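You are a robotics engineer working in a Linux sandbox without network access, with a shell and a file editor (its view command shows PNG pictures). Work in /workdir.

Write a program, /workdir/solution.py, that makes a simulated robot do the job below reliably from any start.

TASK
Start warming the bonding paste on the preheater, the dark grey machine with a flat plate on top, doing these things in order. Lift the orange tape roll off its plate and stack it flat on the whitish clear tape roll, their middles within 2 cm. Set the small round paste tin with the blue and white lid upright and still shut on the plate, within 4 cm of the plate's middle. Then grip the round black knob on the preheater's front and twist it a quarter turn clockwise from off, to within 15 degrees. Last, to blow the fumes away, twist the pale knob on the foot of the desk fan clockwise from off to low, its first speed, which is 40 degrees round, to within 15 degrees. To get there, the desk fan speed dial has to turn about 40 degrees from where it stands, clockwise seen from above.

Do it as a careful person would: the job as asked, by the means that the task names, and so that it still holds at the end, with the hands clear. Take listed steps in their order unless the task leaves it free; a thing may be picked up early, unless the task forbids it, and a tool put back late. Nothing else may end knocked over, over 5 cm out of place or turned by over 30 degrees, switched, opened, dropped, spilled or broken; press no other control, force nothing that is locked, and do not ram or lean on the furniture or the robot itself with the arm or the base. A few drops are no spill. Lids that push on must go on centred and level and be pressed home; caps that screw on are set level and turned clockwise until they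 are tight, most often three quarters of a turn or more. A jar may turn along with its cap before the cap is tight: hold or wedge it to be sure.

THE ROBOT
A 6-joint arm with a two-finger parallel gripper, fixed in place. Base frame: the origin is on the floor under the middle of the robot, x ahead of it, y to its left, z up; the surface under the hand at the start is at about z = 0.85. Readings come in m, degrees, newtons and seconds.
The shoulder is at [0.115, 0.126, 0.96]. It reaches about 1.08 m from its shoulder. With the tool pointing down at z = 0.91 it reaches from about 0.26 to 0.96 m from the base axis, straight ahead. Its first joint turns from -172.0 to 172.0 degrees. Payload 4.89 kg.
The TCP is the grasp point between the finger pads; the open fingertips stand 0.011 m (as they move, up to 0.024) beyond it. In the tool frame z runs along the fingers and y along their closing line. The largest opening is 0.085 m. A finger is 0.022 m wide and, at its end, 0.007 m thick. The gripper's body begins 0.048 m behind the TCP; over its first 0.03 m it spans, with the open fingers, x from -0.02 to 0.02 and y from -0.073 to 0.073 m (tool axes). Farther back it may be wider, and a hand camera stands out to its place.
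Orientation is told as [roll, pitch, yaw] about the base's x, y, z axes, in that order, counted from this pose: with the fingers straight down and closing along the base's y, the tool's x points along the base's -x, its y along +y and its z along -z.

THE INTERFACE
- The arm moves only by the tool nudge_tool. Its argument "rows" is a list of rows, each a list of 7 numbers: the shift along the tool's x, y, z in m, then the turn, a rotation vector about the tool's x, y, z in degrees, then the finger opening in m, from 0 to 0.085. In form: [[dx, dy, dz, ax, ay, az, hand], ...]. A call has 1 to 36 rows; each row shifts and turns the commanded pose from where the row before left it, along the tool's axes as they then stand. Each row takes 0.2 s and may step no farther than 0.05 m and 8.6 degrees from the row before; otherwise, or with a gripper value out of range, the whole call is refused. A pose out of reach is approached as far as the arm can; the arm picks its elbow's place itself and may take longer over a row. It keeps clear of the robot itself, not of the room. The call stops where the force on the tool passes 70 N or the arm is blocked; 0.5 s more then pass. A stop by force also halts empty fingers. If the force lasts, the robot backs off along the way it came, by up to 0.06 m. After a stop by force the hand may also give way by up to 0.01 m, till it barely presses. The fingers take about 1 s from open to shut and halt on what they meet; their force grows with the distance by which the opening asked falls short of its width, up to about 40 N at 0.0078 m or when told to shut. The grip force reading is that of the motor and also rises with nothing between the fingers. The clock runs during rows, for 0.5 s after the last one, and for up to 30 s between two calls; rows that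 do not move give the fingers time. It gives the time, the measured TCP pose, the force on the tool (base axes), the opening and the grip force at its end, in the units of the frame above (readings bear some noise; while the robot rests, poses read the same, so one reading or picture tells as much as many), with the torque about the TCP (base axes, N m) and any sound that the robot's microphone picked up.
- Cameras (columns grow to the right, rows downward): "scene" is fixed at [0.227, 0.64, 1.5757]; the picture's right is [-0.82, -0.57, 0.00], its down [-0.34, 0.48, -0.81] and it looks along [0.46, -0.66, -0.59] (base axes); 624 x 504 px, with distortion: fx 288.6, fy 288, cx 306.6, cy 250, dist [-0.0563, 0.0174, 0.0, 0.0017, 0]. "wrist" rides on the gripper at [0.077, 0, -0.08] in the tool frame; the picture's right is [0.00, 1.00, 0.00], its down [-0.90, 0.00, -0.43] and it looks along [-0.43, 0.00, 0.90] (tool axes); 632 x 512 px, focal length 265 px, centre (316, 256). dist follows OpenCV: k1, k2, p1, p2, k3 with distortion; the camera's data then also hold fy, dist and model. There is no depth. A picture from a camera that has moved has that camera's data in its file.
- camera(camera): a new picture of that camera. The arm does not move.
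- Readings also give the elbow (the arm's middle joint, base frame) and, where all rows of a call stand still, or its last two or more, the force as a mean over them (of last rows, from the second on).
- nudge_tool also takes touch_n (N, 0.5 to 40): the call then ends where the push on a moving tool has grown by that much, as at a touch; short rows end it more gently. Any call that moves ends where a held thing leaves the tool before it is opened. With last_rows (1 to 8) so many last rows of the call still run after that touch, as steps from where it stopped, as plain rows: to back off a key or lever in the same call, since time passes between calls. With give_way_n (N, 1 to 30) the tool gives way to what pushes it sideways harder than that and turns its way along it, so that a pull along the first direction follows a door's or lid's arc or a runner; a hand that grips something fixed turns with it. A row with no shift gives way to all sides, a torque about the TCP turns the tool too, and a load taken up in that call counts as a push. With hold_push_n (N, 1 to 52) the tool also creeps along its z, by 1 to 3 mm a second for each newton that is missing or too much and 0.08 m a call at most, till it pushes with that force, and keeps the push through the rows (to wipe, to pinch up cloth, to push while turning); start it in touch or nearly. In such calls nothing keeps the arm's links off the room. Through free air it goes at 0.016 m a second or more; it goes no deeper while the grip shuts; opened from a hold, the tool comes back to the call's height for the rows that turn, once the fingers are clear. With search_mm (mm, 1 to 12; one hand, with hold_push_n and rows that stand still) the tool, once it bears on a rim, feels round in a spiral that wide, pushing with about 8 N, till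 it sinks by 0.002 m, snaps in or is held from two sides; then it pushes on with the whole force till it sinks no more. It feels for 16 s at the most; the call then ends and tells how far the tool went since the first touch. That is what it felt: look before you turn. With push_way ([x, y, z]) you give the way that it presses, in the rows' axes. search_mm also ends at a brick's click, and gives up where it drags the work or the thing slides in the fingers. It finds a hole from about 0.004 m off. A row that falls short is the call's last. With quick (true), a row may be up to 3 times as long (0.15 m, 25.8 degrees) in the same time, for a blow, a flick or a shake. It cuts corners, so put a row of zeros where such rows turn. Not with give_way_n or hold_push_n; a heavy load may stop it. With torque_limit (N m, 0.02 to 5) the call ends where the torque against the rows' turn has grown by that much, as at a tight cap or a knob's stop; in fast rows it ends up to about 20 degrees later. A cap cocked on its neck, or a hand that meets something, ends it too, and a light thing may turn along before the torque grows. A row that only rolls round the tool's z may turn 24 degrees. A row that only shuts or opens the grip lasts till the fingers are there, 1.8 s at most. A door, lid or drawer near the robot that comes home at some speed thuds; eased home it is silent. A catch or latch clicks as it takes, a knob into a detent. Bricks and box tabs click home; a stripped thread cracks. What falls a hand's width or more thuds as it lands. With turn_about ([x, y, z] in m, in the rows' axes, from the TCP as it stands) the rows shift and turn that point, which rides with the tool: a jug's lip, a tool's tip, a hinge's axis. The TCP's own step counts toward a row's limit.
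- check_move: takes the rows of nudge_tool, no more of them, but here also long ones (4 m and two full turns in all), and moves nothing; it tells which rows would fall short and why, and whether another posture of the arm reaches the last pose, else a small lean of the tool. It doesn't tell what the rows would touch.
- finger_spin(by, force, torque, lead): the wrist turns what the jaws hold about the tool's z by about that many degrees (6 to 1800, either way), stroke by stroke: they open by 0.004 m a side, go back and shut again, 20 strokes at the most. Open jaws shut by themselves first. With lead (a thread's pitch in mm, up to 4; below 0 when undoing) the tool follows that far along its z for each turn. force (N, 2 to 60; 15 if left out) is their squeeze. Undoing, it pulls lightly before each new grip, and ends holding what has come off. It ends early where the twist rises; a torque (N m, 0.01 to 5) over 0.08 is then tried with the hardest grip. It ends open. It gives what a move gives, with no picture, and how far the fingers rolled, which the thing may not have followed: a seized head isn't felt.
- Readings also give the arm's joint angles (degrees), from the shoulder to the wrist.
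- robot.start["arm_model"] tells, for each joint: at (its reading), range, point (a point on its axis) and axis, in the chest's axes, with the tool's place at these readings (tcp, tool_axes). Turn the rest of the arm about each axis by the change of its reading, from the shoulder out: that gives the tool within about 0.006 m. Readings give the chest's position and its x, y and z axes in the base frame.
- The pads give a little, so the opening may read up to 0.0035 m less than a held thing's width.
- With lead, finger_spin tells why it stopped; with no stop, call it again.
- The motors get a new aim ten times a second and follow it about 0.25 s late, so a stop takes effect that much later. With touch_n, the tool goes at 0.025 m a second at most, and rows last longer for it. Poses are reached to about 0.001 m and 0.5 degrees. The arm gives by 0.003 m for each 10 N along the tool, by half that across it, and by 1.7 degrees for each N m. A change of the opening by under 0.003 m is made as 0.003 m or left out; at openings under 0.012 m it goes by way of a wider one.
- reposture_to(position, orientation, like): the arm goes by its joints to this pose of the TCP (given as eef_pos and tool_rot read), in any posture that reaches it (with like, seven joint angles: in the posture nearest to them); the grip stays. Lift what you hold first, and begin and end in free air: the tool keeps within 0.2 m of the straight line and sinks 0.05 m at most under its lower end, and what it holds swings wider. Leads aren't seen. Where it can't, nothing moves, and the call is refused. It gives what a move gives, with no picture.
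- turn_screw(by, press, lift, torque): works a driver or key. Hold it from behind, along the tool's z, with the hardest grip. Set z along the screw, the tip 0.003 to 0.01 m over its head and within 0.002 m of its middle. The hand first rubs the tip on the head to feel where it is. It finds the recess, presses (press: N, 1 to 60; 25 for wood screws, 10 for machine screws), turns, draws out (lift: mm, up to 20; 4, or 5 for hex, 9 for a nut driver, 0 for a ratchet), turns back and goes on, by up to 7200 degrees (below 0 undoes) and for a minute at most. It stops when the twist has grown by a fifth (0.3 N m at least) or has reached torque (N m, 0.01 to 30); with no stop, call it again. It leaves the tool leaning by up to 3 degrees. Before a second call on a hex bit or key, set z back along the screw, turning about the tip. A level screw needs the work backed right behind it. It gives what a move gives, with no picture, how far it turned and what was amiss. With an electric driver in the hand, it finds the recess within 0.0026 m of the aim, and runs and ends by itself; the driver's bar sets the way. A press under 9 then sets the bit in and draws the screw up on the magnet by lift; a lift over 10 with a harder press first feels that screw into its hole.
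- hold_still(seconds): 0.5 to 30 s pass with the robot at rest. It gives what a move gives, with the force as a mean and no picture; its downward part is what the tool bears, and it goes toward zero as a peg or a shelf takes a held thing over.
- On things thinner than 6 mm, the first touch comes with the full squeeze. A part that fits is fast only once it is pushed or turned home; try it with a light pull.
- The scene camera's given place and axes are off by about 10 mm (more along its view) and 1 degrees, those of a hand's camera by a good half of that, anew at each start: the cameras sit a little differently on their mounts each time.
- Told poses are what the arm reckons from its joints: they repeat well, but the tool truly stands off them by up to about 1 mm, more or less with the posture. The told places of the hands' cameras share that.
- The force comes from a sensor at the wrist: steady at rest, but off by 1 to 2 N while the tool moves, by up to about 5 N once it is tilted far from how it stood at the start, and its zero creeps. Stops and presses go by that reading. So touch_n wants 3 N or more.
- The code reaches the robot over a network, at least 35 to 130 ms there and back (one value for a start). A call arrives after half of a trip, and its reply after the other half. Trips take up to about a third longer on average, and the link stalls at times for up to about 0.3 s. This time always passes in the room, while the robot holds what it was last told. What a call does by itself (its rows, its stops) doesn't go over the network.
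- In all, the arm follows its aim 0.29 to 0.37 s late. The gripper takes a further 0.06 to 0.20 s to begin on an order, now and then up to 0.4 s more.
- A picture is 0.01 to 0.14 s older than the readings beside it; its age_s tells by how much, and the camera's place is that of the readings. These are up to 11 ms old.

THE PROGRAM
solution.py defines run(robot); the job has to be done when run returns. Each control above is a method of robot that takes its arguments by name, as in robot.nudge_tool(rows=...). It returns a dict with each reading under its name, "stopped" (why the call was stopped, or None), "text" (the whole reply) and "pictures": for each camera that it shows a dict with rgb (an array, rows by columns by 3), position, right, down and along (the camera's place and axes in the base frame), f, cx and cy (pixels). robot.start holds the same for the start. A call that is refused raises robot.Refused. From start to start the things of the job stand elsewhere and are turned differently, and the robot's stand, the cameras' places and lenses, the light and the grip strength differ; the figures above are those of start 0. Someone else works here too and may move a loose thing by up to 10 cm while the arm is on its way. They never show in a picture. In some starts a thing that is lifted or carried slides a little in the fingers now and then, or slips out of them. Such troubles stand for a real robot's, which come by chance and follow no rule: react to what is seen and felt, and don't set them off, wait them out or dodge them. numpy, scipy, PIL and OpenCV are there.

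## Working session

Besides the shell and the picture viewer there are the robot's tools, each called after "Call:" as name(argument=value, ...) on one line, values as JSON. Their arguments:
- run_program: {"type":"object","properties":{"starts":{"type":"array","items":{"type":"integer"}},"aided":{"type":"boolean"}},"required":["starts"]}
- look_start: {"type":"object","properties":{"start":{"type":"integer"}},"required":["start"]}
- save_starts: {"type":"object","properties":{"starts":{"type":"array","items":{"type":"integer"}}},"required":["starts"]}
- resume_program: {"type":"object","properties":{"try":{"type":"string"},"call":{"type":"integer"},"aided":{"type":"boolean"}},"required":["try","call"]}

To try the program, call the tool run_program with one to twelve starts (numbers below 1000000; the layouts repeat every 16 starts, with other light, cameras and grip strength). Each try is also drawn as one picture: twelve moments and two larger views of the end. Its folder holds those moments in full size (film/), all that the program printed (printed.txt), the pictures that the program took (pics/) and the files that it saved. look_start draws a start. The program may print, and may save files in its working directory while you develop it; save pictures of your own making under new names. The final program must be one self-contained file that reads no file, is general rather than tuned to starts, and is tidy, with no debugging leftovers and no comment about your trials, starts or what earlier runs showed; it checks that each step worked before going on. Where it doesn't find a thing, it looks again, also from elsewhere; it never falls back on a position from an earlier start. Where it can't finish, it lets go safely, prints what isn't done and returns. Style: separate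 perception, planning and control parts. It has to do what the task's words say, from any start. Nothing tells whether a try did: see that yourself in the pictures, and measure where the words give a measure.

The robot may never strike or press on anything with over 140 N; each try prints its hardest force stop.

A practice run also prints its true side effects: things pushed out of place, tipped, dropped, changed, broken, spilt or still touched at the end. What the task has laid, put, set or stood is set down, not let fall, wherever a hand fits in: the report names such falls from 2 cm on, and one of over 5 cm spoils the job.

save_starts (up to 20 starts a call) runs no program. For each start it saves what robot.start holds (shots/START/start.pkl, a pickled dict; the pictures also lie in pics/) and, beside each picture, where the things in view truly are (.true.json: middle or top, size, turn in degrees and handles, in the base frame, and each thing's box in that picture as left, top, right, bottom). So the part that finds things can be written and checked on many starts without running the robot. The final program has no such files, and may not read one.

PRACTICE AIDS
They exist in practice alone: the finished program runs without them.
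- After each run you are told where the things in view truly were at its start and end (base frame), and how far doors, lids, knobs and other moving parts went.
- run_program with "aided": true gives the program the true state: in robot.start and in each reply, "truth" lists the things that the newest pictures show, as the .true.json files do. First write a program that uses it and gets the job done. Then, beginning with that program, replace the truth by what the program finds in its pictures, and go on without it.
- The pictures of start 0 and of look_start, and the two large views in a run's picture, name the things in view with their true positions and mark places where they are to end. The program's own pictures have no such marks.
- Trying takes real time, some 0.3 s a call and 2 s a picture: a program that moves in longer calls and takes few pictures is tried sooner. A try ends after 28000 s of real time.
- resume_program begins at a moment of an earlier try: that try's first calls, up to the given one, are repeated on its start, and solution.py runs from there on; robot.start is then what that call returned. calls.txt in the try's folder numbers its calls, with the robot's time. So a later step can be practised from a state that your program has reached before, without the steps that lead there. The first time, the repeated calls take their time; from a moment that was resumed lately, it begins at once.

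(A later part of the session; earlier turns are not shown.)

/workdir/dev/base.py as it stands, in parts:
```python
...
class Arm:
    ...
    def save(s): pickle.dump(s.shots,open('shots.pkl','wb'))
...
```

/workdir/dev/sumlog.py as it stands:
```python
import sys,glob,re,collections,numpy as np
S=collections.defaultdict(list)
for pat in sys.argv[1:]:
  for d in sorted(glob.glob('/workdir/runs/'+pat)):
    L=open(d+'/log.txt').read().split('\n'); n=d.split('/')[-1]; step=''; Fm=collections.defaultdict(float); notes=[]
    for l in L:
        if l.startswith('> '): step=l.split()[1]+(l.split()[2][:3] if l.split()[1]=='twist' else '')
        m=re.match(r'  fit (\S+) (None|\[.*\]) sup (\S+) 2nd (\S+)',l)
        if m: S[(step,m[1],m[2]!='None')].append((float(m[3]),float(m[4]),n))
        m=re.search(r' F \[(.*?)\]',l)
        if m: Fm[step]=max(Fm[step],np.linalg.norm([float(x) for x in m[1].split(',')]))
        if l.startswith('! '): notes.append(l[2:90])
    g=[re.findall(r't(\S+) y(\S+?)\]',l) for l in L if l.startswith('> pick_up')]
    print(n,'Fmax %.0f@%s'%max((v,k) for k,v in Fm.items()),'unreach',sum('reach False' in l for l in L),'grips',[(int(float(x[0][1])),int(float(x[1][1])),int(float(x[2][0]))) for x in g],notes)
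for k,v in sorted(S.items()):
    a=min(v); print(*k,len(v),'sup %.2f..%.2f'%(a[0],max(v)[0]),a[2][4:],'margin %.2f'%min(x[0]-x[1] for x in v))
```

View /workdir/runs/013_start1606/film.png

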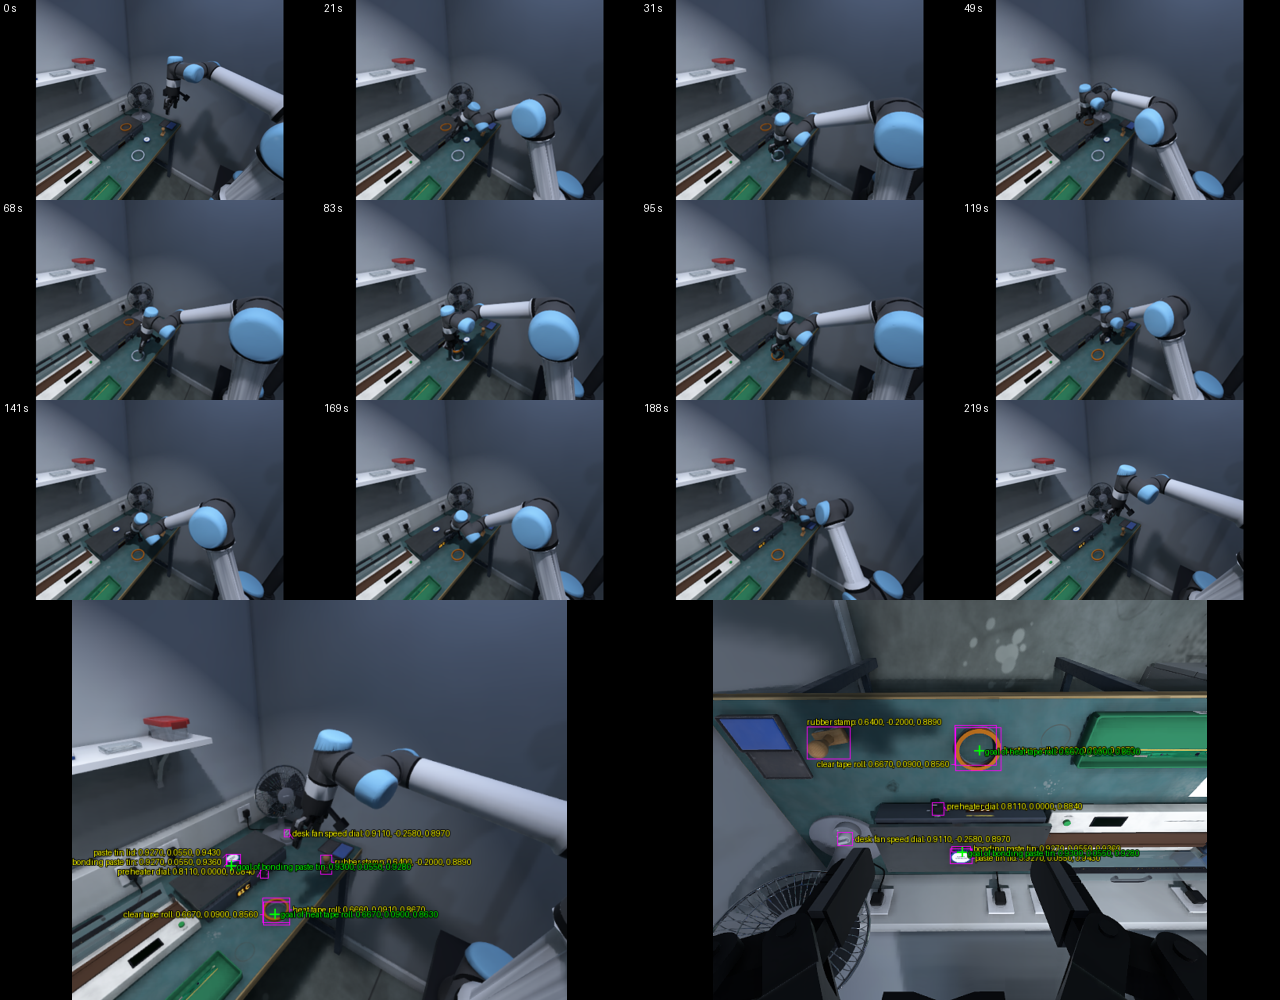

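```bash
cd /workdir/runs; grep -n -B12 -A30 '^! ' 013_start1606/log.txt | cut -c1-210 | head -70; cd ../dev; python3 sumlog.py '013_*' | cut -c1-220
```

```text
47-  pic 9
48-  fit find_clear_roll [0.6664 0.0906 0.8500 t0.0 y0.0] sup 0.95 2nd 0.23
49-  reach True
50-> pick_up [0.8959 -0.0165 0.9280 t0.0 y0.0] [0.6664 0.0906 0.8620 t0.0 y0.0] [0.0000 0.0420 0.0270 t180.0 y180.0]
51-    36.7000 follow [0.6253, 0.0756, 0.9628] [0.1, -12.6, 22.0] F [0.4, 0.8, 0.1] T [-0.12, 0.07, 0.0] o 0.0850 0.0000 
52-    38.8000 follow [0.8963, 0.0249, 0.9994] [0.0, 0.6, 0.0] F [0.1, 1.4, 0.1] T [-0.21, 0.0, 0.0] o 0.0300 0.0000 
53-    39.7000 set_fingers [0.8963, 0.0248, 0.9987] [0.0, 0.5, 0.0] F [-0.2, 0.3, -0.1] T [-0.06, -0.04, 0.0] o 0.0300 0.1000 
54-  pic 10
55-  fit find_at_hand:orange_outline [0.8958 -0.0175 0.9265 t0.0 y0.0] sup 0.72 2nd 0.11
56-    43.5000 follow [0.8962, 0.0248, 0.955] [-0.1, 0.0, 0.0] F [-0.2, 0.9, 0.8] T [-0.15, -0.03, 0.01] o 0.0300 0.0000 
57-    43.5000 feel [0.8962, 0.0248, 0.955] [-0.1, 0.0, 0.0] F [-0.2, 0.9, 0.8] T [-0.15, -0.03, 0.01] o 0.0300 0.0000 0.0000
58-    45.0000 set_fingers [0.8962, 0.0248, 0.955] [-0.1, 0.0, 0.0] F [-0.1, 0.8, 0.6] T [-0.14, -0.03, 0.01] o 0.0000 32.7000 
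59:!  pick_up the orange tape roll is not in the fingers
60:!  stack_rolls the orange tape roll is not in the fingers
61-> free_hand
62-> let_go 0.0200
63-    46.3000 set_fingers [0.8962, 0.0248, 0.955] [-0.1, 0.0, 0.0] F [-0.1, 1.1, 0.6] T [-0.17, -0.03, 0.0] o 0.0199 0.1000 
64-    47.4000 follow [0.8965, 0.0249, 0.9901] [-0.1, -0.1, 0.0] F [0.4, 1.4, -0.2] T [-0.19, 0.05, -0.01] o 0.0199 0.0000 
65-> stack_rolls
66-    47.4000 follow [0.8965, 0.0249, 0.9901] [-0.1, -0.1, 0.0] F [0.4, 1.4, -0.2] T [-0.19, 0.05, -0.01] o 0.0199 0.0000 
67-    48.9000 follow [0.856, -0.0007, 1.0406] [-0.1, -12.6, -21.9] F [0.1, 0.3, -0.2] T [-0.05, 0.01, -0.02] o 0.0846 0.1000 
68-    49.8000 set_fingers [0.8563, -0.0006, 1.0404] [0.0, -12.6, -21.9] F [0.6, 0.9, -0.6] T [-0.14, 0.06, -0.05] o 0.0846 0.0000 
69-  pic 11
70-    49.8000 follow [0.8563, -0.0006, 1.0404] [0.0, -12.6, -21.9] F [0.6, 0.9, -0.6] T [-0.14, 0.06, -0.05] o 0.0846 0.0000 
71-    52.0000 follow [0.8553, -0.0328, 1.04] [-0.3, -12.5, 21.9] F [0.4, 1.1, 0.2] T [-0.16, 0.07, -0.04] o 0.0846 0.1000 
72-    52.9000 set_fingers [0.8552, -0.0328, 1.0398] [-0.2, -12.5, 21.8] F [0.2, 1.7, 0.2] T [-0.25, 0.02, -0.04] o 0.0846 0.0000 
73-  pic 12
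74-  fit find_lying:orange_outline [0.9264 -0.0797 0.9280 t0.0 y0.0] sup 0.88 2nd 0.37
75-    52.9000 follow [0.8552, -0.0328, 1.0398] [-0.2, -12.5, 21.8] F [0.2, 1.7, 0.2] T [-0.25, 0.02, -0.04] o 0.0846 0.0000 
76-    55.5000 follow [0.8874, -0.0627, 1.0392] [0.1, -12.3, -22.0] F [0.9, 1.1, -0.4] T [-0.16, 0.12, -0.05] o 0.0846 0.0000 
77-    56.4000 set_fingers [0.8871, -0.0632, 1.04] [0.1, -12.3, -21.9] F [0.8, 1.1, -0.2] T [-0.16, 0.11, -0.05] o 0.0846 0.1000 
78-  pic 13
79-    56.4000 follow [0.8871, -0.0632, 1.04] [0.1, -12.3, -21.9] F [0.8, 1.1, -0.2] T [-0.16, 0.11, -0.05] o 0.0846 0.1000 
80-    58.6000 follow [0.8867, -0.0962, 1.0403] [-0.2, -12.4, 22.0] F [0.6, 1.5, 0.0] T [-0.21, 0.09, -0.03] o 0.0846 0.0000 
81-    59.5000 set_fingers [0.8869, -0.0961, 1.0394] [-0.2, -12.4, 21.8] F [0.8, 1.3, 0.3] T [-0.18, 0.13, -0.03] o 0.0846 0.0000 
82-  pic 14
83-  fit find_lying:orange_outline [0.9265 -0.0798 0.9280 t0.0 y0.0] sup 0.75 2nd 0.33
84-    59.5000 follow [0.8869, -0.0961, 1.0394] [-0.2, -12.4, 21.8] F [0.8, 1.3, 0.3] T [-0.18, 0.13, -0.03] o 0.0846 0.0000 
85-    62.6000 follow [0.626, 0.1062, 0.9621] [0.2, -12.9, -21.7] F [1.0, 0.4, -0.5] T [-0.07, 0.12, -0.02] o 0.0846 0.1000 
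86-    63.5000 set_fingers [0.6261, 0.106, 0.9621] [0.2, -12.8, -21.7] F [1.2, 0.8, -0.8] T [-0.14, 0.13, -0.05] o 0.0846 0.0000 
87-  pic 15
88-    64.5000 follow [0.6262, 0.1058, 0.9632] [0.2, -12.8, -21.7] F [0.9, 1.0, -0.5] T [-0.15, 0.1, -0.05] o 0.0846 0.0000 
89-    66.8000 follow [0.6268, 0.0743, 0.9613] [0.2, -12.3, 21.8] F [0.4, 0.9, -0.1] T [-0.13, 0.05, -0.02] o 0.0846 0.0000 
90-    67.7000 set_fingers [0.6268, 0.0743, 0.9613] [0.2, -12.3, 21.8] F [0.4, 0.7, 0.1] T [-0.11, 0.06, -0.02] o 0.0846 0.0000 
013_start1600 Fmax 6@twistpre unreach 0 grips [(0, 0, 180), (0, 0, 180)] []
013_start1601 Fmax 8@twistpre unreach 0 grips [(0, 0, 180), (0, 0, 180)] []
013_start1602 Fmax 9@twistpre unreach 0 grips [(0, 0, 180), (0, 0, 180)] []
013_start1603 Fmax 6@twistpre unreach 7 grips [(-30, 0, 180), (0, 0, 180)] []
013_start1604 Fmax 7@twistfan unreach 0 grips [(0, 0, 180), (0, 0, 180)] []
013_start1605 Fmax 4@twistfan unreach 0 grips [(0, 0, 180), (0, 0, 180)] []
013_start1606 Fmax 4@turn_on_fan unreach 2 grips [(0, 0, 180), (15, 0, 180), (0, 0, 180)] [' pick_up the orange tape roll is not in the fingers', ' stack_rolls the orange tape roll is not in the fingers']
013_start1607 Fmax 3@twistpre unreach 0 grips [(0, 0, 180), (0, 0, 180)] []
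013_start1608 Fmax 4@twistpre unreach 0 grips [(0, 0, 180), (0, 0, 180)] []
013_start1609 Fmax 6@twistfan unreach 0 grips [(0, 0, 180), (0, 0, 180)] []
013_start1610 Fmax 6@twistpre unreach 1 grips [(0, 0, 180), (0, 0, 180)] []
013_start1611 Fmax 4@twistfan unreach 0 grips [(0, 0, 180), (0, 0, 180)] []
line_up find_at_hand:orange_outline True 12 sup 0.48..0.69 start1602 margin 0.28
line_up find_at_hand:tin_outline True 12 sup 0.73..0.83 start1600 margin 0.44
line_up find_clear_roll False 4 sup 0.26..0.45 start1608 margin 0.01
line_up find_clear_roll True 20 sup 0.47..0.82 start1610 margin 0.11
pick_up find_at_hand:orange_outline True 13 sup 0.65..0.81 start1610 margin 0.50
pick_up find_at_hand:tin_outline True 12 sup 0.89..0.97 start1603 margin 0.68
place_tin find_lying:tin_outline True 48 sup 0.86..0.98 start1600 margin 0.21
stack_rolls find_clear_roll False 24 sup 0.00..0.42 start1600 margin 0.00
stack_rolls find_clear_roll True 25 sup 0.81..1.00 start1610 margin 0.43
stack_rolls find_lying:orange_outline True 50 sup 0.63..0.93 start1610 margin 0.28
survey find_dial True 24 sup 0.66..0.94 start1610 margin 0.31
survey find_fan_foot True 12 sup 0.51..0.80 start1610 margin 0.25
survey find_knob True 12 sup 0.96..1.00 start1605 margin 0.96
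survey find_mount True 12 sup 0.92..0.99 start1600 margin 0.47
survey find_preheater True 12 sup 0.78..0.90 start1600 margin 0.13
turn_on_fan find_dial True 48 sup 0.58..0.95 start1610 margin 0.33
turn_on_heat read_knob True 24 sup 0.96..1.00 start1605 margin 0.96
```

Call:
run_program(starts=[2012,2013,2014,2015,3116,3117,3118,3119,4230,4233,4236,4239])

```text
start 2012: the program ran to its end; ended at 214 s after 163 calls; force stops 0; side effects: none; picture: runs/014_start2012/film.png
truly, at the start (base frame, m): heat tape roll middle [0.891, 0.057, 0.933], turned 150.0 degrees; clear tape roll middle [0.694, 0.149, 0.856], turned -174.0 degrees; preheater plate top [0.93, 0.105, 0.928], turned -90.0 degrees; preheater dial middle [0.811, 0.05, 0.884], turned to 0.0 degrees (shut 0.0, open 270.0); desk fan speed dial middle [0.911, -0.208, 0.897], turned to 0.0 degrees (shut 0.0, open 120.0); rubber stamp middle [0.64, -0.15, 0.889], turned -80.0 degrees; paste tin lid middle [0.707, -0.01, 0.865], turned -90.0 degrees; ink pad middle [0.67, -0.29, 0.858], turned -90.0 degrees; desk fan vanes middle [0.937, -0.22, 1.115], turned to -0.0 degrees (shut 0.0, open 180.0)
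truly, at the end (base frame, m): heat tape roll middle [0.694, 0.147, 0.867], turned 149.0 degrees; clear tape roll middle [0.694, 0.149, 0.856], turned -174.0 degrees; bonding paste tin middle [0.926, 0.104, 0.936], turned -90.0 degrees; preheater plate top [0.93, 0.105, 0.928], turned -90.0 degrees; preheater dial middle [0.811, 0.05, 0.884], turned to 90.3 degrees (shut 0.0, open 270.0); desk fan speed dial middle [0.911, -0.208, 0.897], turned to 46.8 degrees (shut 0.0, open 120.0); rubber stamp middle [0.64, -0.15, 0.889], turned -80.0 degrees; paste tin lid middle [0.926, 0.104, 0.943], turned -90.0 degrees
truly, parts that move: preheater dial turns from 0 (shut) to 270 (open) degrees: 0 at the start, 0 to 90.3 on the way, 90.3 at the end; desk fan speed dial turns from 0 (shut) to 120 (open) degrees: 0 at the start, 0 to 46.8 on the way, 46.8 at the end; desk fan vanes turns from 0 (shut) to 180 (open) degrees: -0 at the start, -0 to 43690.6 on the way, 43690.6 at the end; test button slides from 0 (shut) to 3 (open) mm: -0 at the start, -0 to -0 on the way, -0 at the end
Looking again: stopped in row 1: the held thing left the tool; the commanded pose is now the measured one
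The job is done.

start 2013: the program ran to its end; ended at 201 s after 153 calls; force stops 0; side effects: none; picture: runs/014_start2013/film.png
truly, at the start (base frame, m): heat tape roll middle [0.942, 0.2, 0.933], turned 162.0 degrees; clear tape roll middle [0.742, 0.259, 0.856], turned -107.0 degrees; bonding paste tin middle [0.707, -0.01, 0.858], turned -90.0 degrees; preheater plate top [0.93, 0.105, 0.928], turned -90.0 degrees; preheater dial middle [0.811, 0.05, 0.884], turned to 0.0 degrees (shut 0.0, open 270.0); desk fan speed dial middle [0.911, -0.207, 0.897], turned to 0.0 degrees (shut 0.0, open 120.0); rubber stamp middle [0.64, -0.15, 0.889], turned -80.0 degrees; paste tin lid middle [0.707, -0.01, 0.865], turned -90.0 degrees
truly, at the end (base frame, m): heat tape roll middle [0.742, 0.258, 0.867], turned 162.0 degrees; clear tape roll middle [0.742, 0.259, 0.856], turned -107.0 degrees; bonding paste tin middle [0.93, 0.104, 0.936], turned -90.0 degrees; preheater plate top [0.93, 0.105, 0.928], turned -90.0 degrees; preheater dial middle [0.811, 0.05, 0.884], turned to 90.2 degrees (shut 0.0, open 270.0); desk fan speed dial middle [0.911, -0.207, 0.897], turned to 45.9 degrees (shut 0.0, open 120.0); rubber stamp middle [0.64, -0.15, 0.889], turned -80.0 degrees
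truly, parts that move: preheater dial turns from 0 (shut) to 270 (open) degrees: 0 at the start, 0 to 90.2 on the way, 90.2 at the end; desk fan speed dial turns from 0 (shut) to 120 (open) degrees: 0 at the start, 0 to 45.9 on the way, 45.9 at the end; desk fan vanes turns from 0 (shut) to 180 (open) degrees: -0 at the start, -0 to 45257 on the way, 45257 at the end; test button slides from 0 (shut) to 3 (open) mm: -0 at the start, -0 to -0 on the way, -0 at the end; tester lid turns from 0 (shut) to 100 (open) degrees: 100 at the start, 100 to 100 on the way, 100 at the end
The job is done.

start 2014: the program ran to its end; ended at 192 s after 139 calls; force stops 0; side effects: none; picture: runs/014_start2014/film.png
truly, at the start (base frame, m): heat tape roll middle [0.846, 0.2, 0.933], turned 116.0 degrees; clear tape roll middle [0.59, 0.183, 0.856], turned -121.0 degrees; bonding paste tin middle [0.657, -0.01, 0.858], turned -90.0 degrees; preheater plate top [0.88, 0.105, 0.928], turned -90.0 degrees; preheater dial middle [0.761, 0.05, 0.884], turned to 0.0 degrees (shut 0.0, open 270.0); desk fan speed dial middle [0.861, -0.208, 0.897], turned to 0.0 degrees (shut 0.0, open 120.0)
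truly, at the end (base frame, m): heat tape roll middle [0.59, 0.183, 0.867], turned 111.0 degrees; clear tape roll middle [0.59, 0.183, 0.856], turned -121.0 degrees; bonding paste tin middle [0.881, 0.106, 0.936], turned -90.0 degrees; preheater plate top [0.88, 0.105, 0.928], turned -90.0 degrees; preheater dial middle [0.761, 0.05, 0.884], turned to 90.4 degrees (shut 0.0, open 270.0); desk fan speed dial middle [0.861, -0.208, 0.897], turned to 46.2 degrees (shut 0.0, open 120.0); rubber stamp middle [0.59, -0.15, 0.889], turned -80.0 degrees; paste tin lid middle [0.881, 0.106, 0.943], turned -90.0 degrees; desk fan vanes middle [0.887, -0.22, 1.115], turned to 68845.2 degrees (shut 0.0, open 180.0); preheater middle [0.877, 0.105, 0.889], turned -90.0 degrees
truly, parts that move: preheater dial turns from 0 (shut) to 270 (open) degrees: 0 at the start, 0 to 90.4 on the way, 90.4 at the end; desk fan speed dial turns from 0 (shut) to 120 (open) degrees: 0 at the start, 0 to 46.2 on the way, 46.2 at the end; desk fan vanes turns from 0 (shut) to 180 (open) degrees: -0 at the start, -0 to 68845.2 on the way, 68845.2 at the end; test button slides from 0 (shut) to 3 (open) mm: -0 at the start, -0 to -0 on the way, -0 at the end; tester lid turns from 0 (shut) to 100 (open) degrees: 100 at the start, 100 to 100 on the way, 100 at the end
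The job is done.

start 2015: the program ran to its end; ended at 179 s after 137 calls; force stops 0; side effects: none; picture: runs/014_start2015/film.png
truly, at the start (base frame, m): heat tape roll middle [0.826, 0.076, 0.933], turned -89.0 degrees; clear tape roll middle [0.564, 0.185, 0.856], turned 29.0 degrees; preheater plate top [0.88, 0.105, 0.928], turned -90.0 degrees; preheater dial middle [0.761, 0.05, 0.884], turned to 0.0 degrees (shut 0.0, open 270.0); desk fan speed dial middle [0.861, -0.208, 0.897], turned to 0.0 degrees (shut 0.0, open 120.0); rubber stamp middle [0.59, -0.15, 0.889], turned -80.0 degrees; paste tin lid middle [0.657, -0.01, 0.865], turned -90.0 degrees; ink pad middle [0.62, -0.29, 0.858], turned -90.0 degrees; desk fan vanes middle [0.887, -0.22, 1.115], turned to -0.0 degrees (shut 0.0, open 180.0)
truly, at the end (base frame, m): heat tape roll middle [0.564, 0.184, 0.867], turned -89.0 degrees; clear tape roll middle [0.564, 0.185, 0.856], turned 29.0 degrees; bonding paste tin middle [0.88, 0.105, 0.936], turned -90.0 degrees; preheater plate top [0.88, 0.105, 0.928], turned -90.0 degrees; preheater dial middle [0.761, 0.05, 0.884], turned to 90.5 degrees (shut 0.0, open 270.0); desk fan speed dial middle [0.861, -0.208, 0.897], turned to 46.2 degrees (shut 0.0, open 120.0); rubber stamp middle [0.59, -0.15, 0.889], turned -80.0 degrees; paste tin lid middle [0.88, 0.105, 0.943], turned -90.0 degrees; desk fan vanes middle [0.887, -0.22, 1.115], turned to 65360.9 degrees (shut 0.0, open 180.0); preheater middle [0.877, 0.105, 0.889], turned -90.0 degrees
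truly, parts that move: preheater dial turns from 0 (shut) to 270 (open) degrees: 0 at the start, 0 to 90.5 on the way, 90.5 at the end; desk fan speed dial turns from 0 (shut) to 120 (open) degrees: 0 at the start, 0 to 46.2 on the way, 46.2 at the end; desk fan vanes turns from 0 (shut) to 180 (open) degrees: -0 at the start, -0 to 65360.9 on the way, 65360.9 at the end; test button slides from 0 (shut) to 3 (open) mm: -0 at the start, -0 to -0 on the way, -0 at the end
The job is done.

start 3116: the program ran to its end; ended at 205 s after 154 calls; force stops 0; side effects: none; picture: runs/014_start3116/film.png
truly, at the start (base frame, m): heat tape roll middle [0.891, 0.057, 0.933], turned 150.0 degrees; clear tape roll middle [0.694, 0.149, 0.856], turned -174.0 degrees; bonding paste tin middle [0.707, -0.01, 0.858], turned -90.0 degrees; preheater plate top [0.93, 0.105, 0.928], turned -90.0 degrees; preheater dial middle [0.811, 0.05, 0.884], turned to 0.0 degrees (shut 0.0, open 270.0); desk fan speed dial middle [0.911, -0.208, 0.897], turned to 0.0 degrees (shut 0.0, open 120.0); rubber stamp middle [0.64, -0.15, 0.889], turned -80.0 degrees; ink pad middle [0.67, -0.29, 0.858], turned -90.0 degrees
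truly, at the end (base frame, m): heat tape roll middle [0.693, 0.15, 0.867], turned 152.0 degrees; clear tape roll middle [0.694, 0.149, 0.856], turned -174.0 degrees; bonding paste tin middle [0.928, 0.104, 0.936], turned -90.0 degrees; preheater plate top [0.93, 0.105, 0.928], turned -90.0 degrees; preheater dial middle [0.811, 0.05, 0.884], turned to 89.4 degrees (shut 0.0, open 270.0); desk fan speed dial middle [0.911, -0.208, 0.897], turned to 47.1 degrees (shut 0.0, open 120.0); rubber stamp middle [0.64, -0.15, 0.889], turned -80.0 degrees
truly, parts that move: preheater dial turns from 0 (shut) to 270 (open) degrees: 0 at the start, 0 to 89.4 on the way, 89.4 at the end; desk fan speed dial turns from 0 (shut) to 120 (open) degrees: 0 at the start, 0 to 47.1 on the way, 47.1 at the end; desk fan vanes turns from 0 (shut) to 180 (open) degrees: -0 at the start, -0 to 42503.1 on the way, 42503.1 at the end; test button slides from 0 (shut) to 3 (open) mm: -0 at the start, -0 to -0 on the way, -0 at the end
Looking again: stopped in row 9: the held thing left the tool; the commanded pose is now the measured one
The job is done.

start 3117: the program ran to its end; ended at 194 s after 153 calls; force stops 0; side effects: none; picture: runs/014_start3117/film.png
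truly, at the start (base frame, m): heat tape roll middle [0.942, 0.2, 0.933], turned 162.0 degrees; clear tape roll middle [0.742, 0.259, 0.856], turned -107.0 degrees; bonding paste tin middle [0.707, -0.01, 0.858], turned -90.0 degrees; preheater plate top [0.93, 0.105, 0.928], turned -90.0 degrees; preheater dial middle [0.811, 0.05, 0.884], turned to 0.0 degrees (shut 0.0, open 270.0); desk fan speed dial middle [0.911, -0.208, 0.897], turned to 0.0 degrees (shut 0.0, open 120.0)
truly, at the end (base frame, m): heat tape roll middle [0.743, 0.259, 0.867], turned 166.0 degrees; clear tape roll middle [0.742, 0.259, 0.856], turned -107.0 degrees; bonding paste tin middle [0.93, 0.104, 0.936], turned -90.0 degrees; preheater plate top [0.93, 0.105, 0.928], turned -90.0 degrees; preheater dial middle [0.811, 0.05, 0.884], turned to 89.9 degrees (shut 0.0, open 270.0); desk fan speed dial middle [0.911, -0.208, 0.897], turned to 46.4 degrees (shut 0.0, open 120.0); rubber stamp middle [0.64, -0.15, 0.889], turned -80.0 degrees
truly, parts that move: preheater dial turns from 0 (shut) to 270 (open) degrees: 0 at the start, 0 to 89.9 on the way, 89.9 at the end; desk fan speed dial turns from 0 (shut) to 120 (open) degrees: 0 at the start, 0 to 46.4 on the way, 46.4 at the end; desk fan vanes turns from 0 (shut) to 180 (open) degrees: -0 at the start, -0 to 42983.2 on the way, 42983.2 at the end; test button slides from 0 (shut) to 3 (open) mm: -0 at the start, -0 to -0 on the way, -0 at the end; tester lid turns from 0 (shut) to 100 (open) degrees: 100 at the start, 100 to 100 on the way, 100 at the end
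The job is done.

start 3118: the program ran to its end; ended at 192 s after 139 calls; force stops 0; side effects: none; picture: runs/014_start3118/film.png
truly, at the start (base frame, m): heat tape roll middle [0.846, 0.2, 0.933], turned 116.0 degrees; clear tape roll middle [0.59, 0.183, 0.856], turned -121.0 degrees; preheater plate top [0.88, 0.105, 0.928], turned -90.0 degrees; preheater dial middle [0.761, 0.05, 0.884], turned to 0.0 degrees (shut 0.0, open 270.0); desk fan speed dial middle [0.861, -0.207, 0.897], turned to 0.0 degrees (shut 0.0, open 120.0); paste tin lid middle [0.657, -0.01, 0.865], turned -90.0 degrees; rubber stamp middle [0.59, -0.15, 0.889], turned -80.0 degrees
truly, at the end (base frame, m): heat tape roll middle [0.589, 0.183, 0.867], turned 117.0 degrees; clear tape roll middle [0.59, 0.183, 0.856], turned -121.0 degrees; bonding paste tin middle [0.882, 0.105, 0.936], turned -90.0 degrees; preheater plate top [0.88, 0.105, 0.928], turned -90.0 degrees; preheater dial middle [0.761, 0.05, 0.884], turned to 90.1 degrees (shut 0.0, open 270.0); desk fan speed dial middle [0.861, -0.207, 0.897], turned to 46.3 degrees (shut 0.0, open 120.0); rubber stamp middle [0.59, -0.15, 0.889], turned -80.0 degrees; paste tin lid middle [0.882, 0.105, 0.943], turned -90.0 degrees; desk fan vanes middle [0.887, -0.219, 1.115], turned to 66093.1 degrees (shut 0.0, open 180.0); preheater middle [0.877, 0.105, 0.889], turned -90.0 degrees
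truly, parts that move: preheater dial turns from 0 (shut) to 270 (open) degrees: 0 at the start, 0 to 90.1 on the way, 90.1 at the end; desk fan speed dial turns from 0 (shut) to 120 (open) degrees: 0 at the start, 0 to 46.3 on the way, 46.3 at the end; desk fan vanes turns from 0 (shut) to 180 (open) degrees: -0 at the start, -0 to 66093.1 on the way, 66093.1 at the end; test button slides from 0 (shut) to 3 (open) mm: -0 at the start, -0 to -0 on the way, -0 at the end; tester lid turns from 0 (shut) to 100 (open) degrees: 100 at the start, 100 to 100 on the way, 100 at the end
The job is done.

start 3119: the program ran to its end; ended at 175 s after 139 calls; force stops 0; side effects: none; picture: runs/014_start3119/film.png
truly, at the start (base frame, m): heat tape roll middle [0.826, 0.076, 0.933], turned -89.0 degrees; clear tape roll middle [0.564, 0.185, 0.856], turned 29.0 degrees; preheater plate top [0.88, 0.105, 0.928], turned -90.0 degrees; preheater dial middle [0.761, 0.05, 0.884], turned to 0.0 degrees (shut 0.0, open 270.0); desk fan speed dial middle [0.861, -0.208, 0.897], turned to 0.0 degrees (shut 0.0, open 120.0); rubber stamp middle [0.59, -0.15, 0.889], turned -80.0 degrees; paste tin lid middle [0.657, -0.01, 0.865], turned -90.0 degrees; ink pad middle [0.62, -0.29, 0.858], turned -90.0 degrees
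truly, at the end (base frame, m): heat tape roll middle [0.563, 0.185, 0.867], turned -87.0 degrees; clear tape roll middle [0.564, 0.185, 0.856], turned 29.0 degrees; bonding paste tin middle [0.878, 0.104, 0.936], turned -89.0 degrees; preheater plate top [0.88, 0.105, 0.928], turned -90.0 degrees; preheater dial middle [0.761, 0.05, 0.884], turned to 90.0 degrees (shut 0.0, open 270.0); desk fan speed dial middle [0.861, -0.208, 0.897], turned to 45.8 degrees (shut 0.0, open 120.0); rubber stamp middle [0.59, -0.15, 0.889], turned -80.0 degrees; paste tin lid middle [0.878, 0.104, 0.943], turned -89.0 degrees; desk fan vanes middle [0.887, -0.22, 1.115], turned to 62128.8 degrees (shut 0.0, open 180.0); preheater middle [0.877, 0.105, 0.889], turned -90.0 degrees
truly, parts that move: preheater dial turns from 0 (shut) to 270 (open) degrees: 0 at the start, 0 to 90 on the way, 90 at the end; desk fan speed dial turns from 0 (shut) to 120 (open) degrees: 0 at the start, 0 to 45.9 on the way, 45.8 at the end; desk fan vanes turns from 0 (shut) to 180 (open) degrees: -0 at the start, -0 to 62128.8 on the way, 62128.8 at the end; test button slides from 0 (shut) to 3 (open) mm: -0 at the start, -0 to -0 on the way, -0 at the end
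The job is done.

start 4230: the program ran to its end; ended at 183 s after 139 calls; force stops 0; side effects: none; picture: runs/014_start4230/film.png
truly, at the start (base frame, m): heat tape roll middle [0.895, -0.017, 0.933], turned 75.0 degrees; clear tape roll middle [0.667, 0.09, 0.856], turned 5.0 degrees; bonding paste tin middle [0.707, -0.06, 0.858], turned -90.0 degrees; preheater plate top [0.93, 0.055, 0.928], turned -90.0 degrees; preheater dial middle [0.811, 0.0, 0.884], turned to 0.0 degrees (shut 0.0, open 270.0); desk fan speed dial middle [0.911, -0.257, 0.897], turned to 0.0 degrees (shut 0.0, open 120.0); rubber stamp middle [0.64, -0.2, 0.889], turned -80.0 degrees; ink pad middle [0.67, -0.34, 0.858], turned -90.0 degrees; paste tin lid middle [0.707, -0.06, 0.865], turned -90.0 degrees; desk fan vanes middle [0.937, -0.269, 1.115], turned to -0.0 degrees (shut 0.0, open 180.0)
truly, at the end (base frame, m): heat tape roll middle [0.666, 0.091, 0.867], turned 76.0 degrees; clear tape roll middle [0.667, 0.09, 0.856], turned 5.0 degrees; bonding paste tin middle [0.926, 0.057, 0.936], turned -90.0 degrees; preheater plate top [0.93, 0.055, 0.928], turned -90.0 degrees; preheater dial middle [0.811, 0.0, 0.884], turned to 90.7 degrees (shut 0.0, open 270.0); desk fan speed dial middle [0.911, -0.257, 0.897], turned to 47.1 degrees (shut 0.0, open 120.0); rubber stamp middle [0.64, -0.2, 0.889], turned -80.0 degrees; paste tin lid middle [0.926, 0.057, 0.943], turned -90.0 degrees
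truly, parts that move: preheater dial turns from 0 (shut) to 270 (open) degrees: 0 at the start, 0 to 90.7 on the way, 90.7 at the end; desk fan speed dial turns from 0 (shut) to 120 (open) degrees: 0 at the start, 0 to 47.1 on the way, 47.1 at the end; desk fan vanes turns from 0 (shut) to 180 (open) degrees: -0 at the start, -0 to 41138.8 on the way, 41138.8 at the end; test button slides from 0 (shut) to 3 (open) mm: -0 at the start, -0 to -0 on the way, -0 at the end
The job is done.

start 4233: the program ran to its end; ended at 194 s after 139 calls; force stops 0; side effects: none; picture: runs/014_start4233/film.png
truly, at the start (base frame, m): heat tape roll middle [0.873, 0.182, 0.933], turned -78.0 degrees; clear tape roll middle [0.583, 0.135, 0.856], turned -167.0 degrees; bonding paste tin middle [0.657, -0.06, 0.858], turned -90.0 degrees; preheater plate top [0.88, 0.055, 0.928], turned -90.0 degrees; preheater dial middle [0.761, 0.0, 0.884], turned to 0.0 degrees (shut 0.0, open 270.0); desk fan speed dial middle [0.861, -0.258, 0.897], turned to 0.0 degrees (shut 0.0, open 120.0); rubber stamp middle [0.59, -0.2, 0.889], turned -80.0 degrees; ink pad middle [0.62, -0.34, 0.858], turned -90.0 degrees; desk fan vanes middle [0.887, -0.27, 1.115], turned to -0.0 degrees (shut 0.0, open 180.0)
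truly, at the end (base frame, m): heat tape roll middle [0.582, 0.135, 0.867], turned -80.0 degrees; clear tape roll middle [0.583, 0.135, 0.856], turned -167.0 degrees; bonding paste tin middle [0.876, 0.053, 0.936], turned -90.0 degrees; preheater plate top [0.88, 0.055, 0.928], turned -90.0 degrees; preheater dial middle [0.761, 0.0, 0.884], turned to 90.5 degrees (shut 0.0, open 270.0); desk fan speed dial middle [0.861, -0.258, 0.897], turned to 46.0 degrees (shut 0.0, open 120.0); paste tin lid middle [0.876, 0.053, 0.943], turned -90.0 degrees; rubber stamp middle [0.59, -0.2, 0.889], turned -80.0 degrees; preheater middle [0.877, 0.055, 0.889], turned -90.0 degrees
truly, parts that move: preheater dial turns from 0 (shut) to 270 (open) degrees: 0 at the start, 0 to 90.5 on the way, 90.5 at the end; desk fan speed dial turns from 0 (shut) to 120 (open) degrees: 0 at the start, 0 to 46 on the way, 46 at the end; desk fan vanes turns from 0 (shut) to 180 (open) degrees: -0 at the start, -0 to 47884.3 on the way, 47884.3 at the end; test button slides from 0 (shut) to 3 (open) mm: -0 at the start, -0 to -0 on the way, -0 at the end; tester lid turns from 0 (shut) to 100 (open) degrees: 100 at the start, 100 to 100 on the way, 100 at the end
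The job is done.

start 4236: the program ran to its end; ended at 186 s after 145 calls; force stops 0; side effects: none; picture: runs/014_start4236/film.png
truly, at the start (base frame, m): heat tape roll middle [0.891, 0.057, 0.933], turned 150.0 degrees; clear tape roll middle [0.694, 0.149, 0.856], turned -174.0 degrees; bonding paste tin middle [0.707, -0.01, 0.858], turned -90.0 degrees; preheater plate top [0.93, 0.105, 0.928], turned -90.0 degrees; preheater dial middle [0.811, 0.05, 0.884], turned to 0.0 degrees (shut 0.0, open 270.0); desk fan speed dial middle [0.911, -0.208, 0.897], turned to 0.0 degrees (shut 0.0, open 120.0); rubber stamp middle [0.64, -0.15, 0.889], turned -80.0 degrees; paste tin lid middle [0.707, -0.01, 0.865], turned -90.0 degrees
truly, at the end (base frame, m): heat tape roll middle [0.694, 0.15, 0.867], turned 150.0 degrees; clear tape roll middle [0.694, 0.149, 0.856], turned -174.0 degrees; bonding paste tin middle [0.934, 0.102, 0.936], turned -90.0 degrees; preheater plate top [0.93, 0.105, 0.928], turned -90.0 degrees; preheater dial middle [0.811, 0.05, 0.884], turned to 89.9 degrees (shut 0.0, open 270.0); desk fan speed dial middle [0.911, -0.208, 0.897], turned to 48.0 degrees (shut 0.0, open 120.0); rubber stamp middle [0.64, -0.15, 0.889], turned -80.0 degrees
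truly, parts that move: preheater dial turns from 0 (shut) to 270 (open) degrees: 0 at the start, 0 to 89.9 on the way, 89.9 at the end; desk fan speed dial turns from 0 (shut) to 120 (open) degrees: 0 at the start, 0 to 48 on the way, 48 at the end; desk fan vanes turns from 0 (shut) to 180 (open) degrees: -0 at the start, -0 to 47656.9 on the way, 47656.9 at the end; test button slides from 0 (shut) to 3 (open) mm: -0 at the start, -0 to -0 on the way, -0 at the end
The job is done.

start 4239: the program ran to its end; ended at 187 s after 139 calls; force stops 0; side effects: none; picture: runs/014_start4239/film.png
truly, at the start (base frame, m): heat tape roll middle [0.826, 0.076, 0.933], turned -89.0 degrees; clear tape roll middle [0.564, 0.185, 0.856], turned 29.0 degrees; bonding paste tin middle [0.657, -0.01, 0.858], turned -90.0 degrees; preheater plate top [0.88, 0.105, 0.928], turned -90.0 degrees; preheater dial middle [0.761, 0.05, 0.884], turned to 0.0 degrees (shut 0.0, open 270.0); desk fan speed dial middle [0.861, -0.208, 0.897], turned to 0.0 degrees (shut 0.0, open 120.0); ink pad middle [0.62, -0.29, 0.858], turned -90.0 degrees; rubber stamp middle [0.59, -0.15, 0.889], turned -80.0 degrees
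truly, at the end (base frame, m): heat tape roll middle [0.564, 0.185, 0.867], turned -89.0 degrees; clear tape roll middle [0.564, 0.185, 0.856], turned 29.0 degrees; bonding paste tin middle [0.879, 0.104, 0.936], turned -90.0 degrees; preheater plate top [0.88, 0.105, 0.928], turned -90.0 degrees; preheater dial middle [0.761, 0.05, 0.884], turned to 90.4 degrees (shut 0.0, open 270.0); desk fan speed dial middle [0.861, -0.208, 0.897], turned to 46.3 degrees (shut 0.0, open 120.0); rubber stamp middle [0.59, -0.15, 0.889], turned -80.0 degrees; paste tin lid middle [0.879, 0.104, 0.943], turned -90.0 degrees; desk fan vanes middle [0.887, -0.22, 1.115], turned to 67052.6 degrees (shut 0.0, open 180.0); preheater middle [0.877, 0.105, 0.889], turned -90.0 degrees
truly, parts that move: preheater dial turns from 0 (shut) to 270 (open) degrees: 0 at the start, 0 to 90.4 on the way, 90.4 at the end; desk fan speed dial turns from 0 (shut) to 120 (open) degrees: 0 at the start, 0 to 46.3 on the way, 46.3 at the end; desk fan vanes turns from 0 (shut) to 180 (open) degrees: -0 at the start, -0 to 67052.6 on the way, 67052.6 at the end; test button slides from 0 (shut) to 3 (open) mm: -0 at the start, -0 to -0 on the way, -0 at the end
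The job is done.
```

```bash
cd /workdir/runs; for s in 2012 3116; do echo == $s; grep -n -B9 -A4 '^!  \(pick_up\|line_up\)' 014_start$s/log.txt | cut -c1-200; grep -v '^    ' 014_start$s/log.txt | sed -n 26,48p | cut -c1-160; done; cd ../dev; python3 sumlog.py '014_*' | cut -c1-150
```

```text
== 2012
53-    40.6000 set_fingers [0.8907, 0.0981, 0.9991] [0.1, 0.0, -0.1] F [-0.3, 0.4, 0.4] T [-0.05, -0.04, 0.03] o 0.0300 0.0000 
54-  pic 10
55-  fit find_at_hand:orange_outline [0.8919 0.0550 0.9261 t0.0 y0.0] sup 0.71 2nd 0.13
56-    44.5000 follow [0.8911, 0.0981, 0.9555] [0.1, 0.0, -0.1] F [0.2, 0.2, 0.5] T [-0.03, 0.04, 0.03] o 0.0300 0.1000 
57-    44.5000 feel [0.8911, 0.0981, 0.9555] [0.1, 0.0, -0.1] F [0.2, 0.2, 0.5] T [-0.03, 0.04, 0.03] o 0.0300 0.1000 0.0000
58-    46.0000 set_fingers [0.8911, 0.0981, 0.9555] [0.1, 0.0, -0.1] F [0.3, 0.3, 0.3] T [-0.04, 0.05, 0.03] o 0.0107 39.8000 
59-    46.9000 follow [0.8913, 0.0981, 0.9704] [0.1, 0.0, -0.1] F [0.2, 0.3, -0.4] T [-0.03, 0.05, 0.02] o 0.0053 1.4000 
60-> line_up [0.8905 0.0567 0.9280 t0.0 y0.0] [0.6929 0.1480 0.8620 t0.0 y0.0] [0.0000 0.0420 0.0270 t180.0 y180.0]
61-    47.4000 follow [0.8903, 0.0979, 0.9704] [0.1, 0.0, -0.1] F [-0.3, -0.2, -0.4] T [0.06, -0.02, 0.02] o 0.0000 31.2000 stopped in row 1: the held thing left the tool; the commanded pose is now th
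62:!  line_up stopped in row 1: the held thing left the tool; the commanded pose is now the measured one
63-!  stack_rolls stopped in row 1: the held thing left the tool; the commanded pose is now the measured one
64-> free_hand
65-> let_go 0.0200
66-    48.8000 set_fingers [0.8902, 0.0979, 0.9707] [0.1, 0.0, -0.1] F [-0.2, 0.1, 0.0] T [0.01, 0.0, 0.02] o 0.0200 0.1000 
> line_up [0.8905 0.0567 0.9280 t0.0 y0.0] [0.6929 0.1480 0.8620 t0.0 y0.0] [0.0000 0.0420 0.0270 t180.0 y180.0]
!  line_up stopped in row 1: the held thing left the tool; the commanded pose is now the measured one
!  stack_rolls stopped in row 1: the held thing left the tool; the commanded pose is now the measured one
> free_hand
> let_go 0.0200
> stack_rolls
  pic 11
  pic 12
  fit find_lying:orange_outline [0.8910 0.0588 0.9280 t0.0 y0.0] sup 0.69 2nd 0.31
  pic 13
  pic 14
  fit find_clear_roll [0.6930 0.1479 0.8500 t0.0 y0.0] sup 0.93 2nd 0.26
  reach True
> pick_up [0.8910 0.0588 0.9280 t0.0 y0.0] [0.6930 0.1479 0.8620 t0.0 y0.0] [0.0000 0.0420 0.0270 t180.0 y180.0]
  pic 15
  fit find_at_hand:orange_outline [0.8920 0.0570 0.9261 t0.0 y0.0] sup 0.71 2nd 0.12
> line_up [0.8910 0.0588 0.9280 t0.0 y0.0] [0.6930 0.1479 0.8620 t0.0 y0.0] [0.0000 0.0420 0.0270 t180.0 y180.0]
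  pic 16
  fit find_clear_roll [0.6930 0.1484 0.8500 t0.0 y0.0] sup 0.71 2nd 0.30
  pic 17
  fit find_clear_roll [0.6932 0.1477 0.8500 t0.0 y0.0] sup 0.69 2nd 0.37
  fit find_at_hand:orange_outline [0.6921 0.1496 0.8968 t0.2 y-0.2] sup 0.52 2nd 0.29
> set_down [0.8910 0.0588 0.9280 t0.0 y0.0] [0.6930 0.1479 0.8620 t0.0 y0.0] [0.0000 0.0420 0.0270 t180.0 y180.0]
== 3116
53-    40.3000 set_fingers [0.8922, 0.0984, 0.999] [-0.2, 0.3, 0.0] F [-0.1, 0.6, 0.7] T [-0.09, -0.01, 0.01] o 0.0304 0.1000 
54-  pic 10
55-  fit find_at_hand:orange_outline [0.8918 0.0550 0.9278 t0.0 y0.0] sup 0.74 2nd 0.10
56-    44.2000 follow [0.8924, 0.0982, 0.9555] [0.1, 0.0, 0.0] F [0.3, 0.1, 0.9] T [-0.01, 0.05, 0.0] o 0.0304 0.1000 
57-    44.2000 feel [0.8924, 0.0982, 0.9555] [0.1, 0.0, 0.0] F [0.3, 0.1, 0.9] T [-0.01, 0.05, 0.0] o 0.0304 0.1000 0.0000
58-    45.7000 set_fingers [0.8924, 0.0981, 0.9557] [0.2, 0.0, 0.0] F [0.1, 0.0, 1.2] T [-0.01, 0.02, 0.0] o 0.0108 41.1000 
59-    46.6000 follow [0.8924, 0.0982, 0.97] [0.2, 0.0, 0.0] F [-0.2, 0.5, 0.5] T [-0.06, -0.02, -0.01] o 0.0108 40.5000 
60-> line_up [0.8923 0.0558 0.9280 t0.0 y0.0] [0.6941 0.1480 0.8620 t0.0 y0.0] [0.0000 0.0420 0.0270 t180.0 y180.0]
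61-    49.3000 follow [0.6938, 0.1896, 0.9704] [0.1, -0.1, 0.0] F [-0.2, 0.3, 0.9] T [-0.04, -0.03, 0.01] o 0.0000 32.6000 stopped in row 9: the held thing left the tool; the commanded pose is now the
62:!  line_up stopped in row 9: the held thing left the tool; the commanded pose is now the measured one
63-!  stack_rolls stopped in row 9: the held thing left the tool; the commanded pose is now the measured one
64-> free_hand
65-> let_go 0.0200
66-    50.7000 set_fingers [0.694, 0.1895, 0.9703] [0.1, 0.0, 0.0] F [-0.1, 0.0, 0.9] T [-0.01, -0.02, 0.0] o 0.0200 0.1000 
> line_up [0.8923 0.0558 0.9280 t0.0 y0.0] [0.6941 0.1480 0.8620 t0.0 y0.0] [0.0000 0.0420 0.0270 t180.0 y180.0]
!  line_up stopped in row 9: the held thing left the tool; the commanded pose is now the measured one
!  stack_rolls stopped in row 9: the held thing left the tool; the commanded pose is now the measured one
> free_hand
> let_go 0.0200
> stack_rolls
  pic 11
  pic 12
  fit find_lying:orange_outline [0.7092 0.1293 0.8620 t0.0 y0.0] sup 0.78 2nd 0.35
  fit find_clear_roll [0.6940 0.1488 0.8500 t0.0 y0.0] sup 0.60 2nd 0.23
  reach True
> pick_up [0.7092 0.1293 0.8620 t0.0 y0.0] [0.6940 0.1488 0.8620 t0.0 y0.0] [0.0000 -0.0420 0.0270 t180.0 y180.0]
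  pic 13
  fit find_at_hand:orange_outline [0.7094 0.1304 0.8620 t0.0 y0.0] sup 0.66 2nd 0.14
> line_up [0.7092 0.1293 0.8620 t0.0 y0.0] [0.6940 0.1488 0.8620 t0.0 y0.0] [0.0000 -0.0420 0.0270 t180.0 y180.0]
  pic 14
  fit find_clear_roll [0.6936 0.1492 0.8500 t0.0 y0.0] sup 0.46 2nd 0.31
  fit find_at_hand:orange_outline [0.6938 0.1485 0.8958 t0.1 y-0.2] sup 0.63 2nd 0.17
> set_down [0.7092 0.1293 0.8620 t0.0 y0.0] [0.6940 0.1488 0.8620 t0.0 y0.0] [0.0000 -0.0420 0.0270 t180.0 y180.0]
> let_go 0.0300
> stack_rolls
  pic 15
  pic 16
014_start2012 Fmax 6@twistfan unreach 0 grips [(0, 0, 180), (0, 0, 180), (0, 0, 180)] [' line_up stopped in row 1: the held thing left the tool; the c
014_start2013 Fmax 6@twistpre unreach 14 grips [(0, 0, 168), (0, 0, 180)] []
014_start2014 Fmax 10@twistpre unreach 0 grips [(0, 0, 180), (0, 0, 180)] []
014_start2015 Fmax 7@twistpre unreach 0 grips [(0, 0, 180), (0, 0, 180)] []
014_start3116 Fmax 4@twistpre unreach 0 grips [(0, 0, 180), (0, 0, 180), (0, 0, 180)] [' line_up stopped in row 9: the held thing left the tool; the c
014_start3117 Fmax 7@twistpre unreach 14 grips [(0, 0, 168), (0, 0, 180)] []
014_start3118 Fmax 6@twistpre unreach 0 grips [(0, 0, 180), (0, 0, 180)] []
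014_start3119 Fmax 4@twistpre unreach 0 grips [(0, 0, 180), (0, 0, 180)] []
014_start4230 Fmax 5@twistpre unreach 0 grips [(0, 0, 180), (0, 0, 180)] []
014_start4233 Fmax 6@twistpre unreach 0 grips [(0, 0, 180), (0, 0, 180)] []
014_start4236 Fmax 5@twistpre unreach 6 grips [(0, 0, 180), (0, 0, 168)] []
014_start4239 Fmax 5@twistpre unreach 0 grips [(0, 0, 180), (0, 0, 180)] []
line_up find_at_hand:orange_outline True 12 sup 0.52..0.69 start2012 margin 0.23
line_up find_at_hand:tin_outline True 12 sup 0.72..0.80 start3118 margin 0.51
line_up find_clear_roll False 1 sup 0.37..0.37 start4236 margin 0.18
line_up find_clear_roll True 22 sup 0.45..0.78 start4239 margin 0.10
pick_up find_at_hand:orange_outline True 14 sup 0.66..0.80 start3116 margin 0.52
pick_up find_at_hand:tin_outline True 12 sup 0.90..0.94 start2012 margin 0.52
place_tin find_lying:tin_outline True 48 sup 0.81..0.98 start2015 margin 0.12
stack_rolls find_clear_roll False 24 sup 0.00..0.38 start2014 margin 0.00
stack_rolls find_clear_roll True 26 sup 0.53..1.00 start4236 margin 0.36
stack_rolls find_lying:orange_outline True 50 sup 0.57..0.91 start3118 margin 0.15
survey find_dial True 24 sup 0.67..0.96 start2015 margin 0.32
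survey find_fan_foot True 12 sup 0.47..0.77 start4236 margin 0.16
survey find_knob True 12 sup 0.97..1.00 start2013 margin 0.97
survey find_mount True 12 sup 0.96..0.99 start3116 margin 0.44
survey find_preheater True 12 sup 0.58..0.91 start4236 margin 0.12
turn_on_fan find_dial True 48 sup 0.62..0.94 start4236 margin 0.32
turn_on_heat read_knob True 24 sup 0.87..1.00 start4239 margin 0.87
```

```bash
cd /workdir/runs/014_start4236; ls pics | head -12; grep -v '^    ' log.txt | cut -c1-150 | head -24; python3 - <<'E'
from PIL import Image
import glob
fs=sorted(glob.glob('pics/*wrist.png'))[1:5]
ims=[Image.open(f) for f in fs]
W=Image.new('RGB',(1264,1024))
for k,i in enumerate(ims): W.paste(i,(632*(k%2),512*(k//2)))
W.save('/tmp/m4236.png')
E
```

```text
000_scene.json
000_scene.png
000_wrist.json
000_wrist.png
003_wrist.json
003_wrist.png
007_wrist.json
007_wrist.png
010_wrist.json
010_wrist.png
014_wrist.json
014_wrist.png
> survey
  pic 1
  pic 2
  pic 3
  fit find_mount [-0.0057 0.0085 -0.0061 t0.7 y0.6] sup 0.99 2nd 0.55
  fit find_preheater [0.9339 0.1008 0.9280 t0.0 y-0.1] sup 0.58 2nd 0.46
  fit find_fan_foot [0.9786 -0.2426 0.8500 t0.0 y0.0] sup 0.47 2nd 0.31
  fit find_dial [0.9192 -0.2145 0.8856 t0.0 y0.0] sup 0.72 2nd 0.40
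  fit find_dial [0.9196 -0.2152 0.8866 t0.0 y-23.3] sup 0.81 2nd 0.00
  pic 4
  pic 5
  fit find_knob [0.8200 0.0486 0.8851 t90.0 y0.0] sup 0.97 2nd 0.00
> stack_rolls
  fit find_lying:orange_outline [0.8947 0.0539 0.9354 t0.3 y0.0] sup 0.85 2nd 0.70
  pic 6
  pic 7
  fit find_lying:orange_outline [0.8916 0.0560 0.9308 t0.1 y-0.0] sup 0.72 2nd 0.37
  fit find_clear_roll [0.6995 0.1469 0.8500 t0.0 y0.0] sup 0.96 2nd 0.30
  pic 8
  pic 9
  fit find_clear_roll [0.6954 0.1478 0.8500 t0.0 y0.0] sup 0.53 2nd 0.17
  reach True
> pick_up [0.8916 0.0560 0.9308 t0.1 y-0.0] [0.6954 0.1478 0.8620 t0.0 y0.0] [0.0000 0.0420 0.0270 t180.0 y180.0]
  pic 10
```

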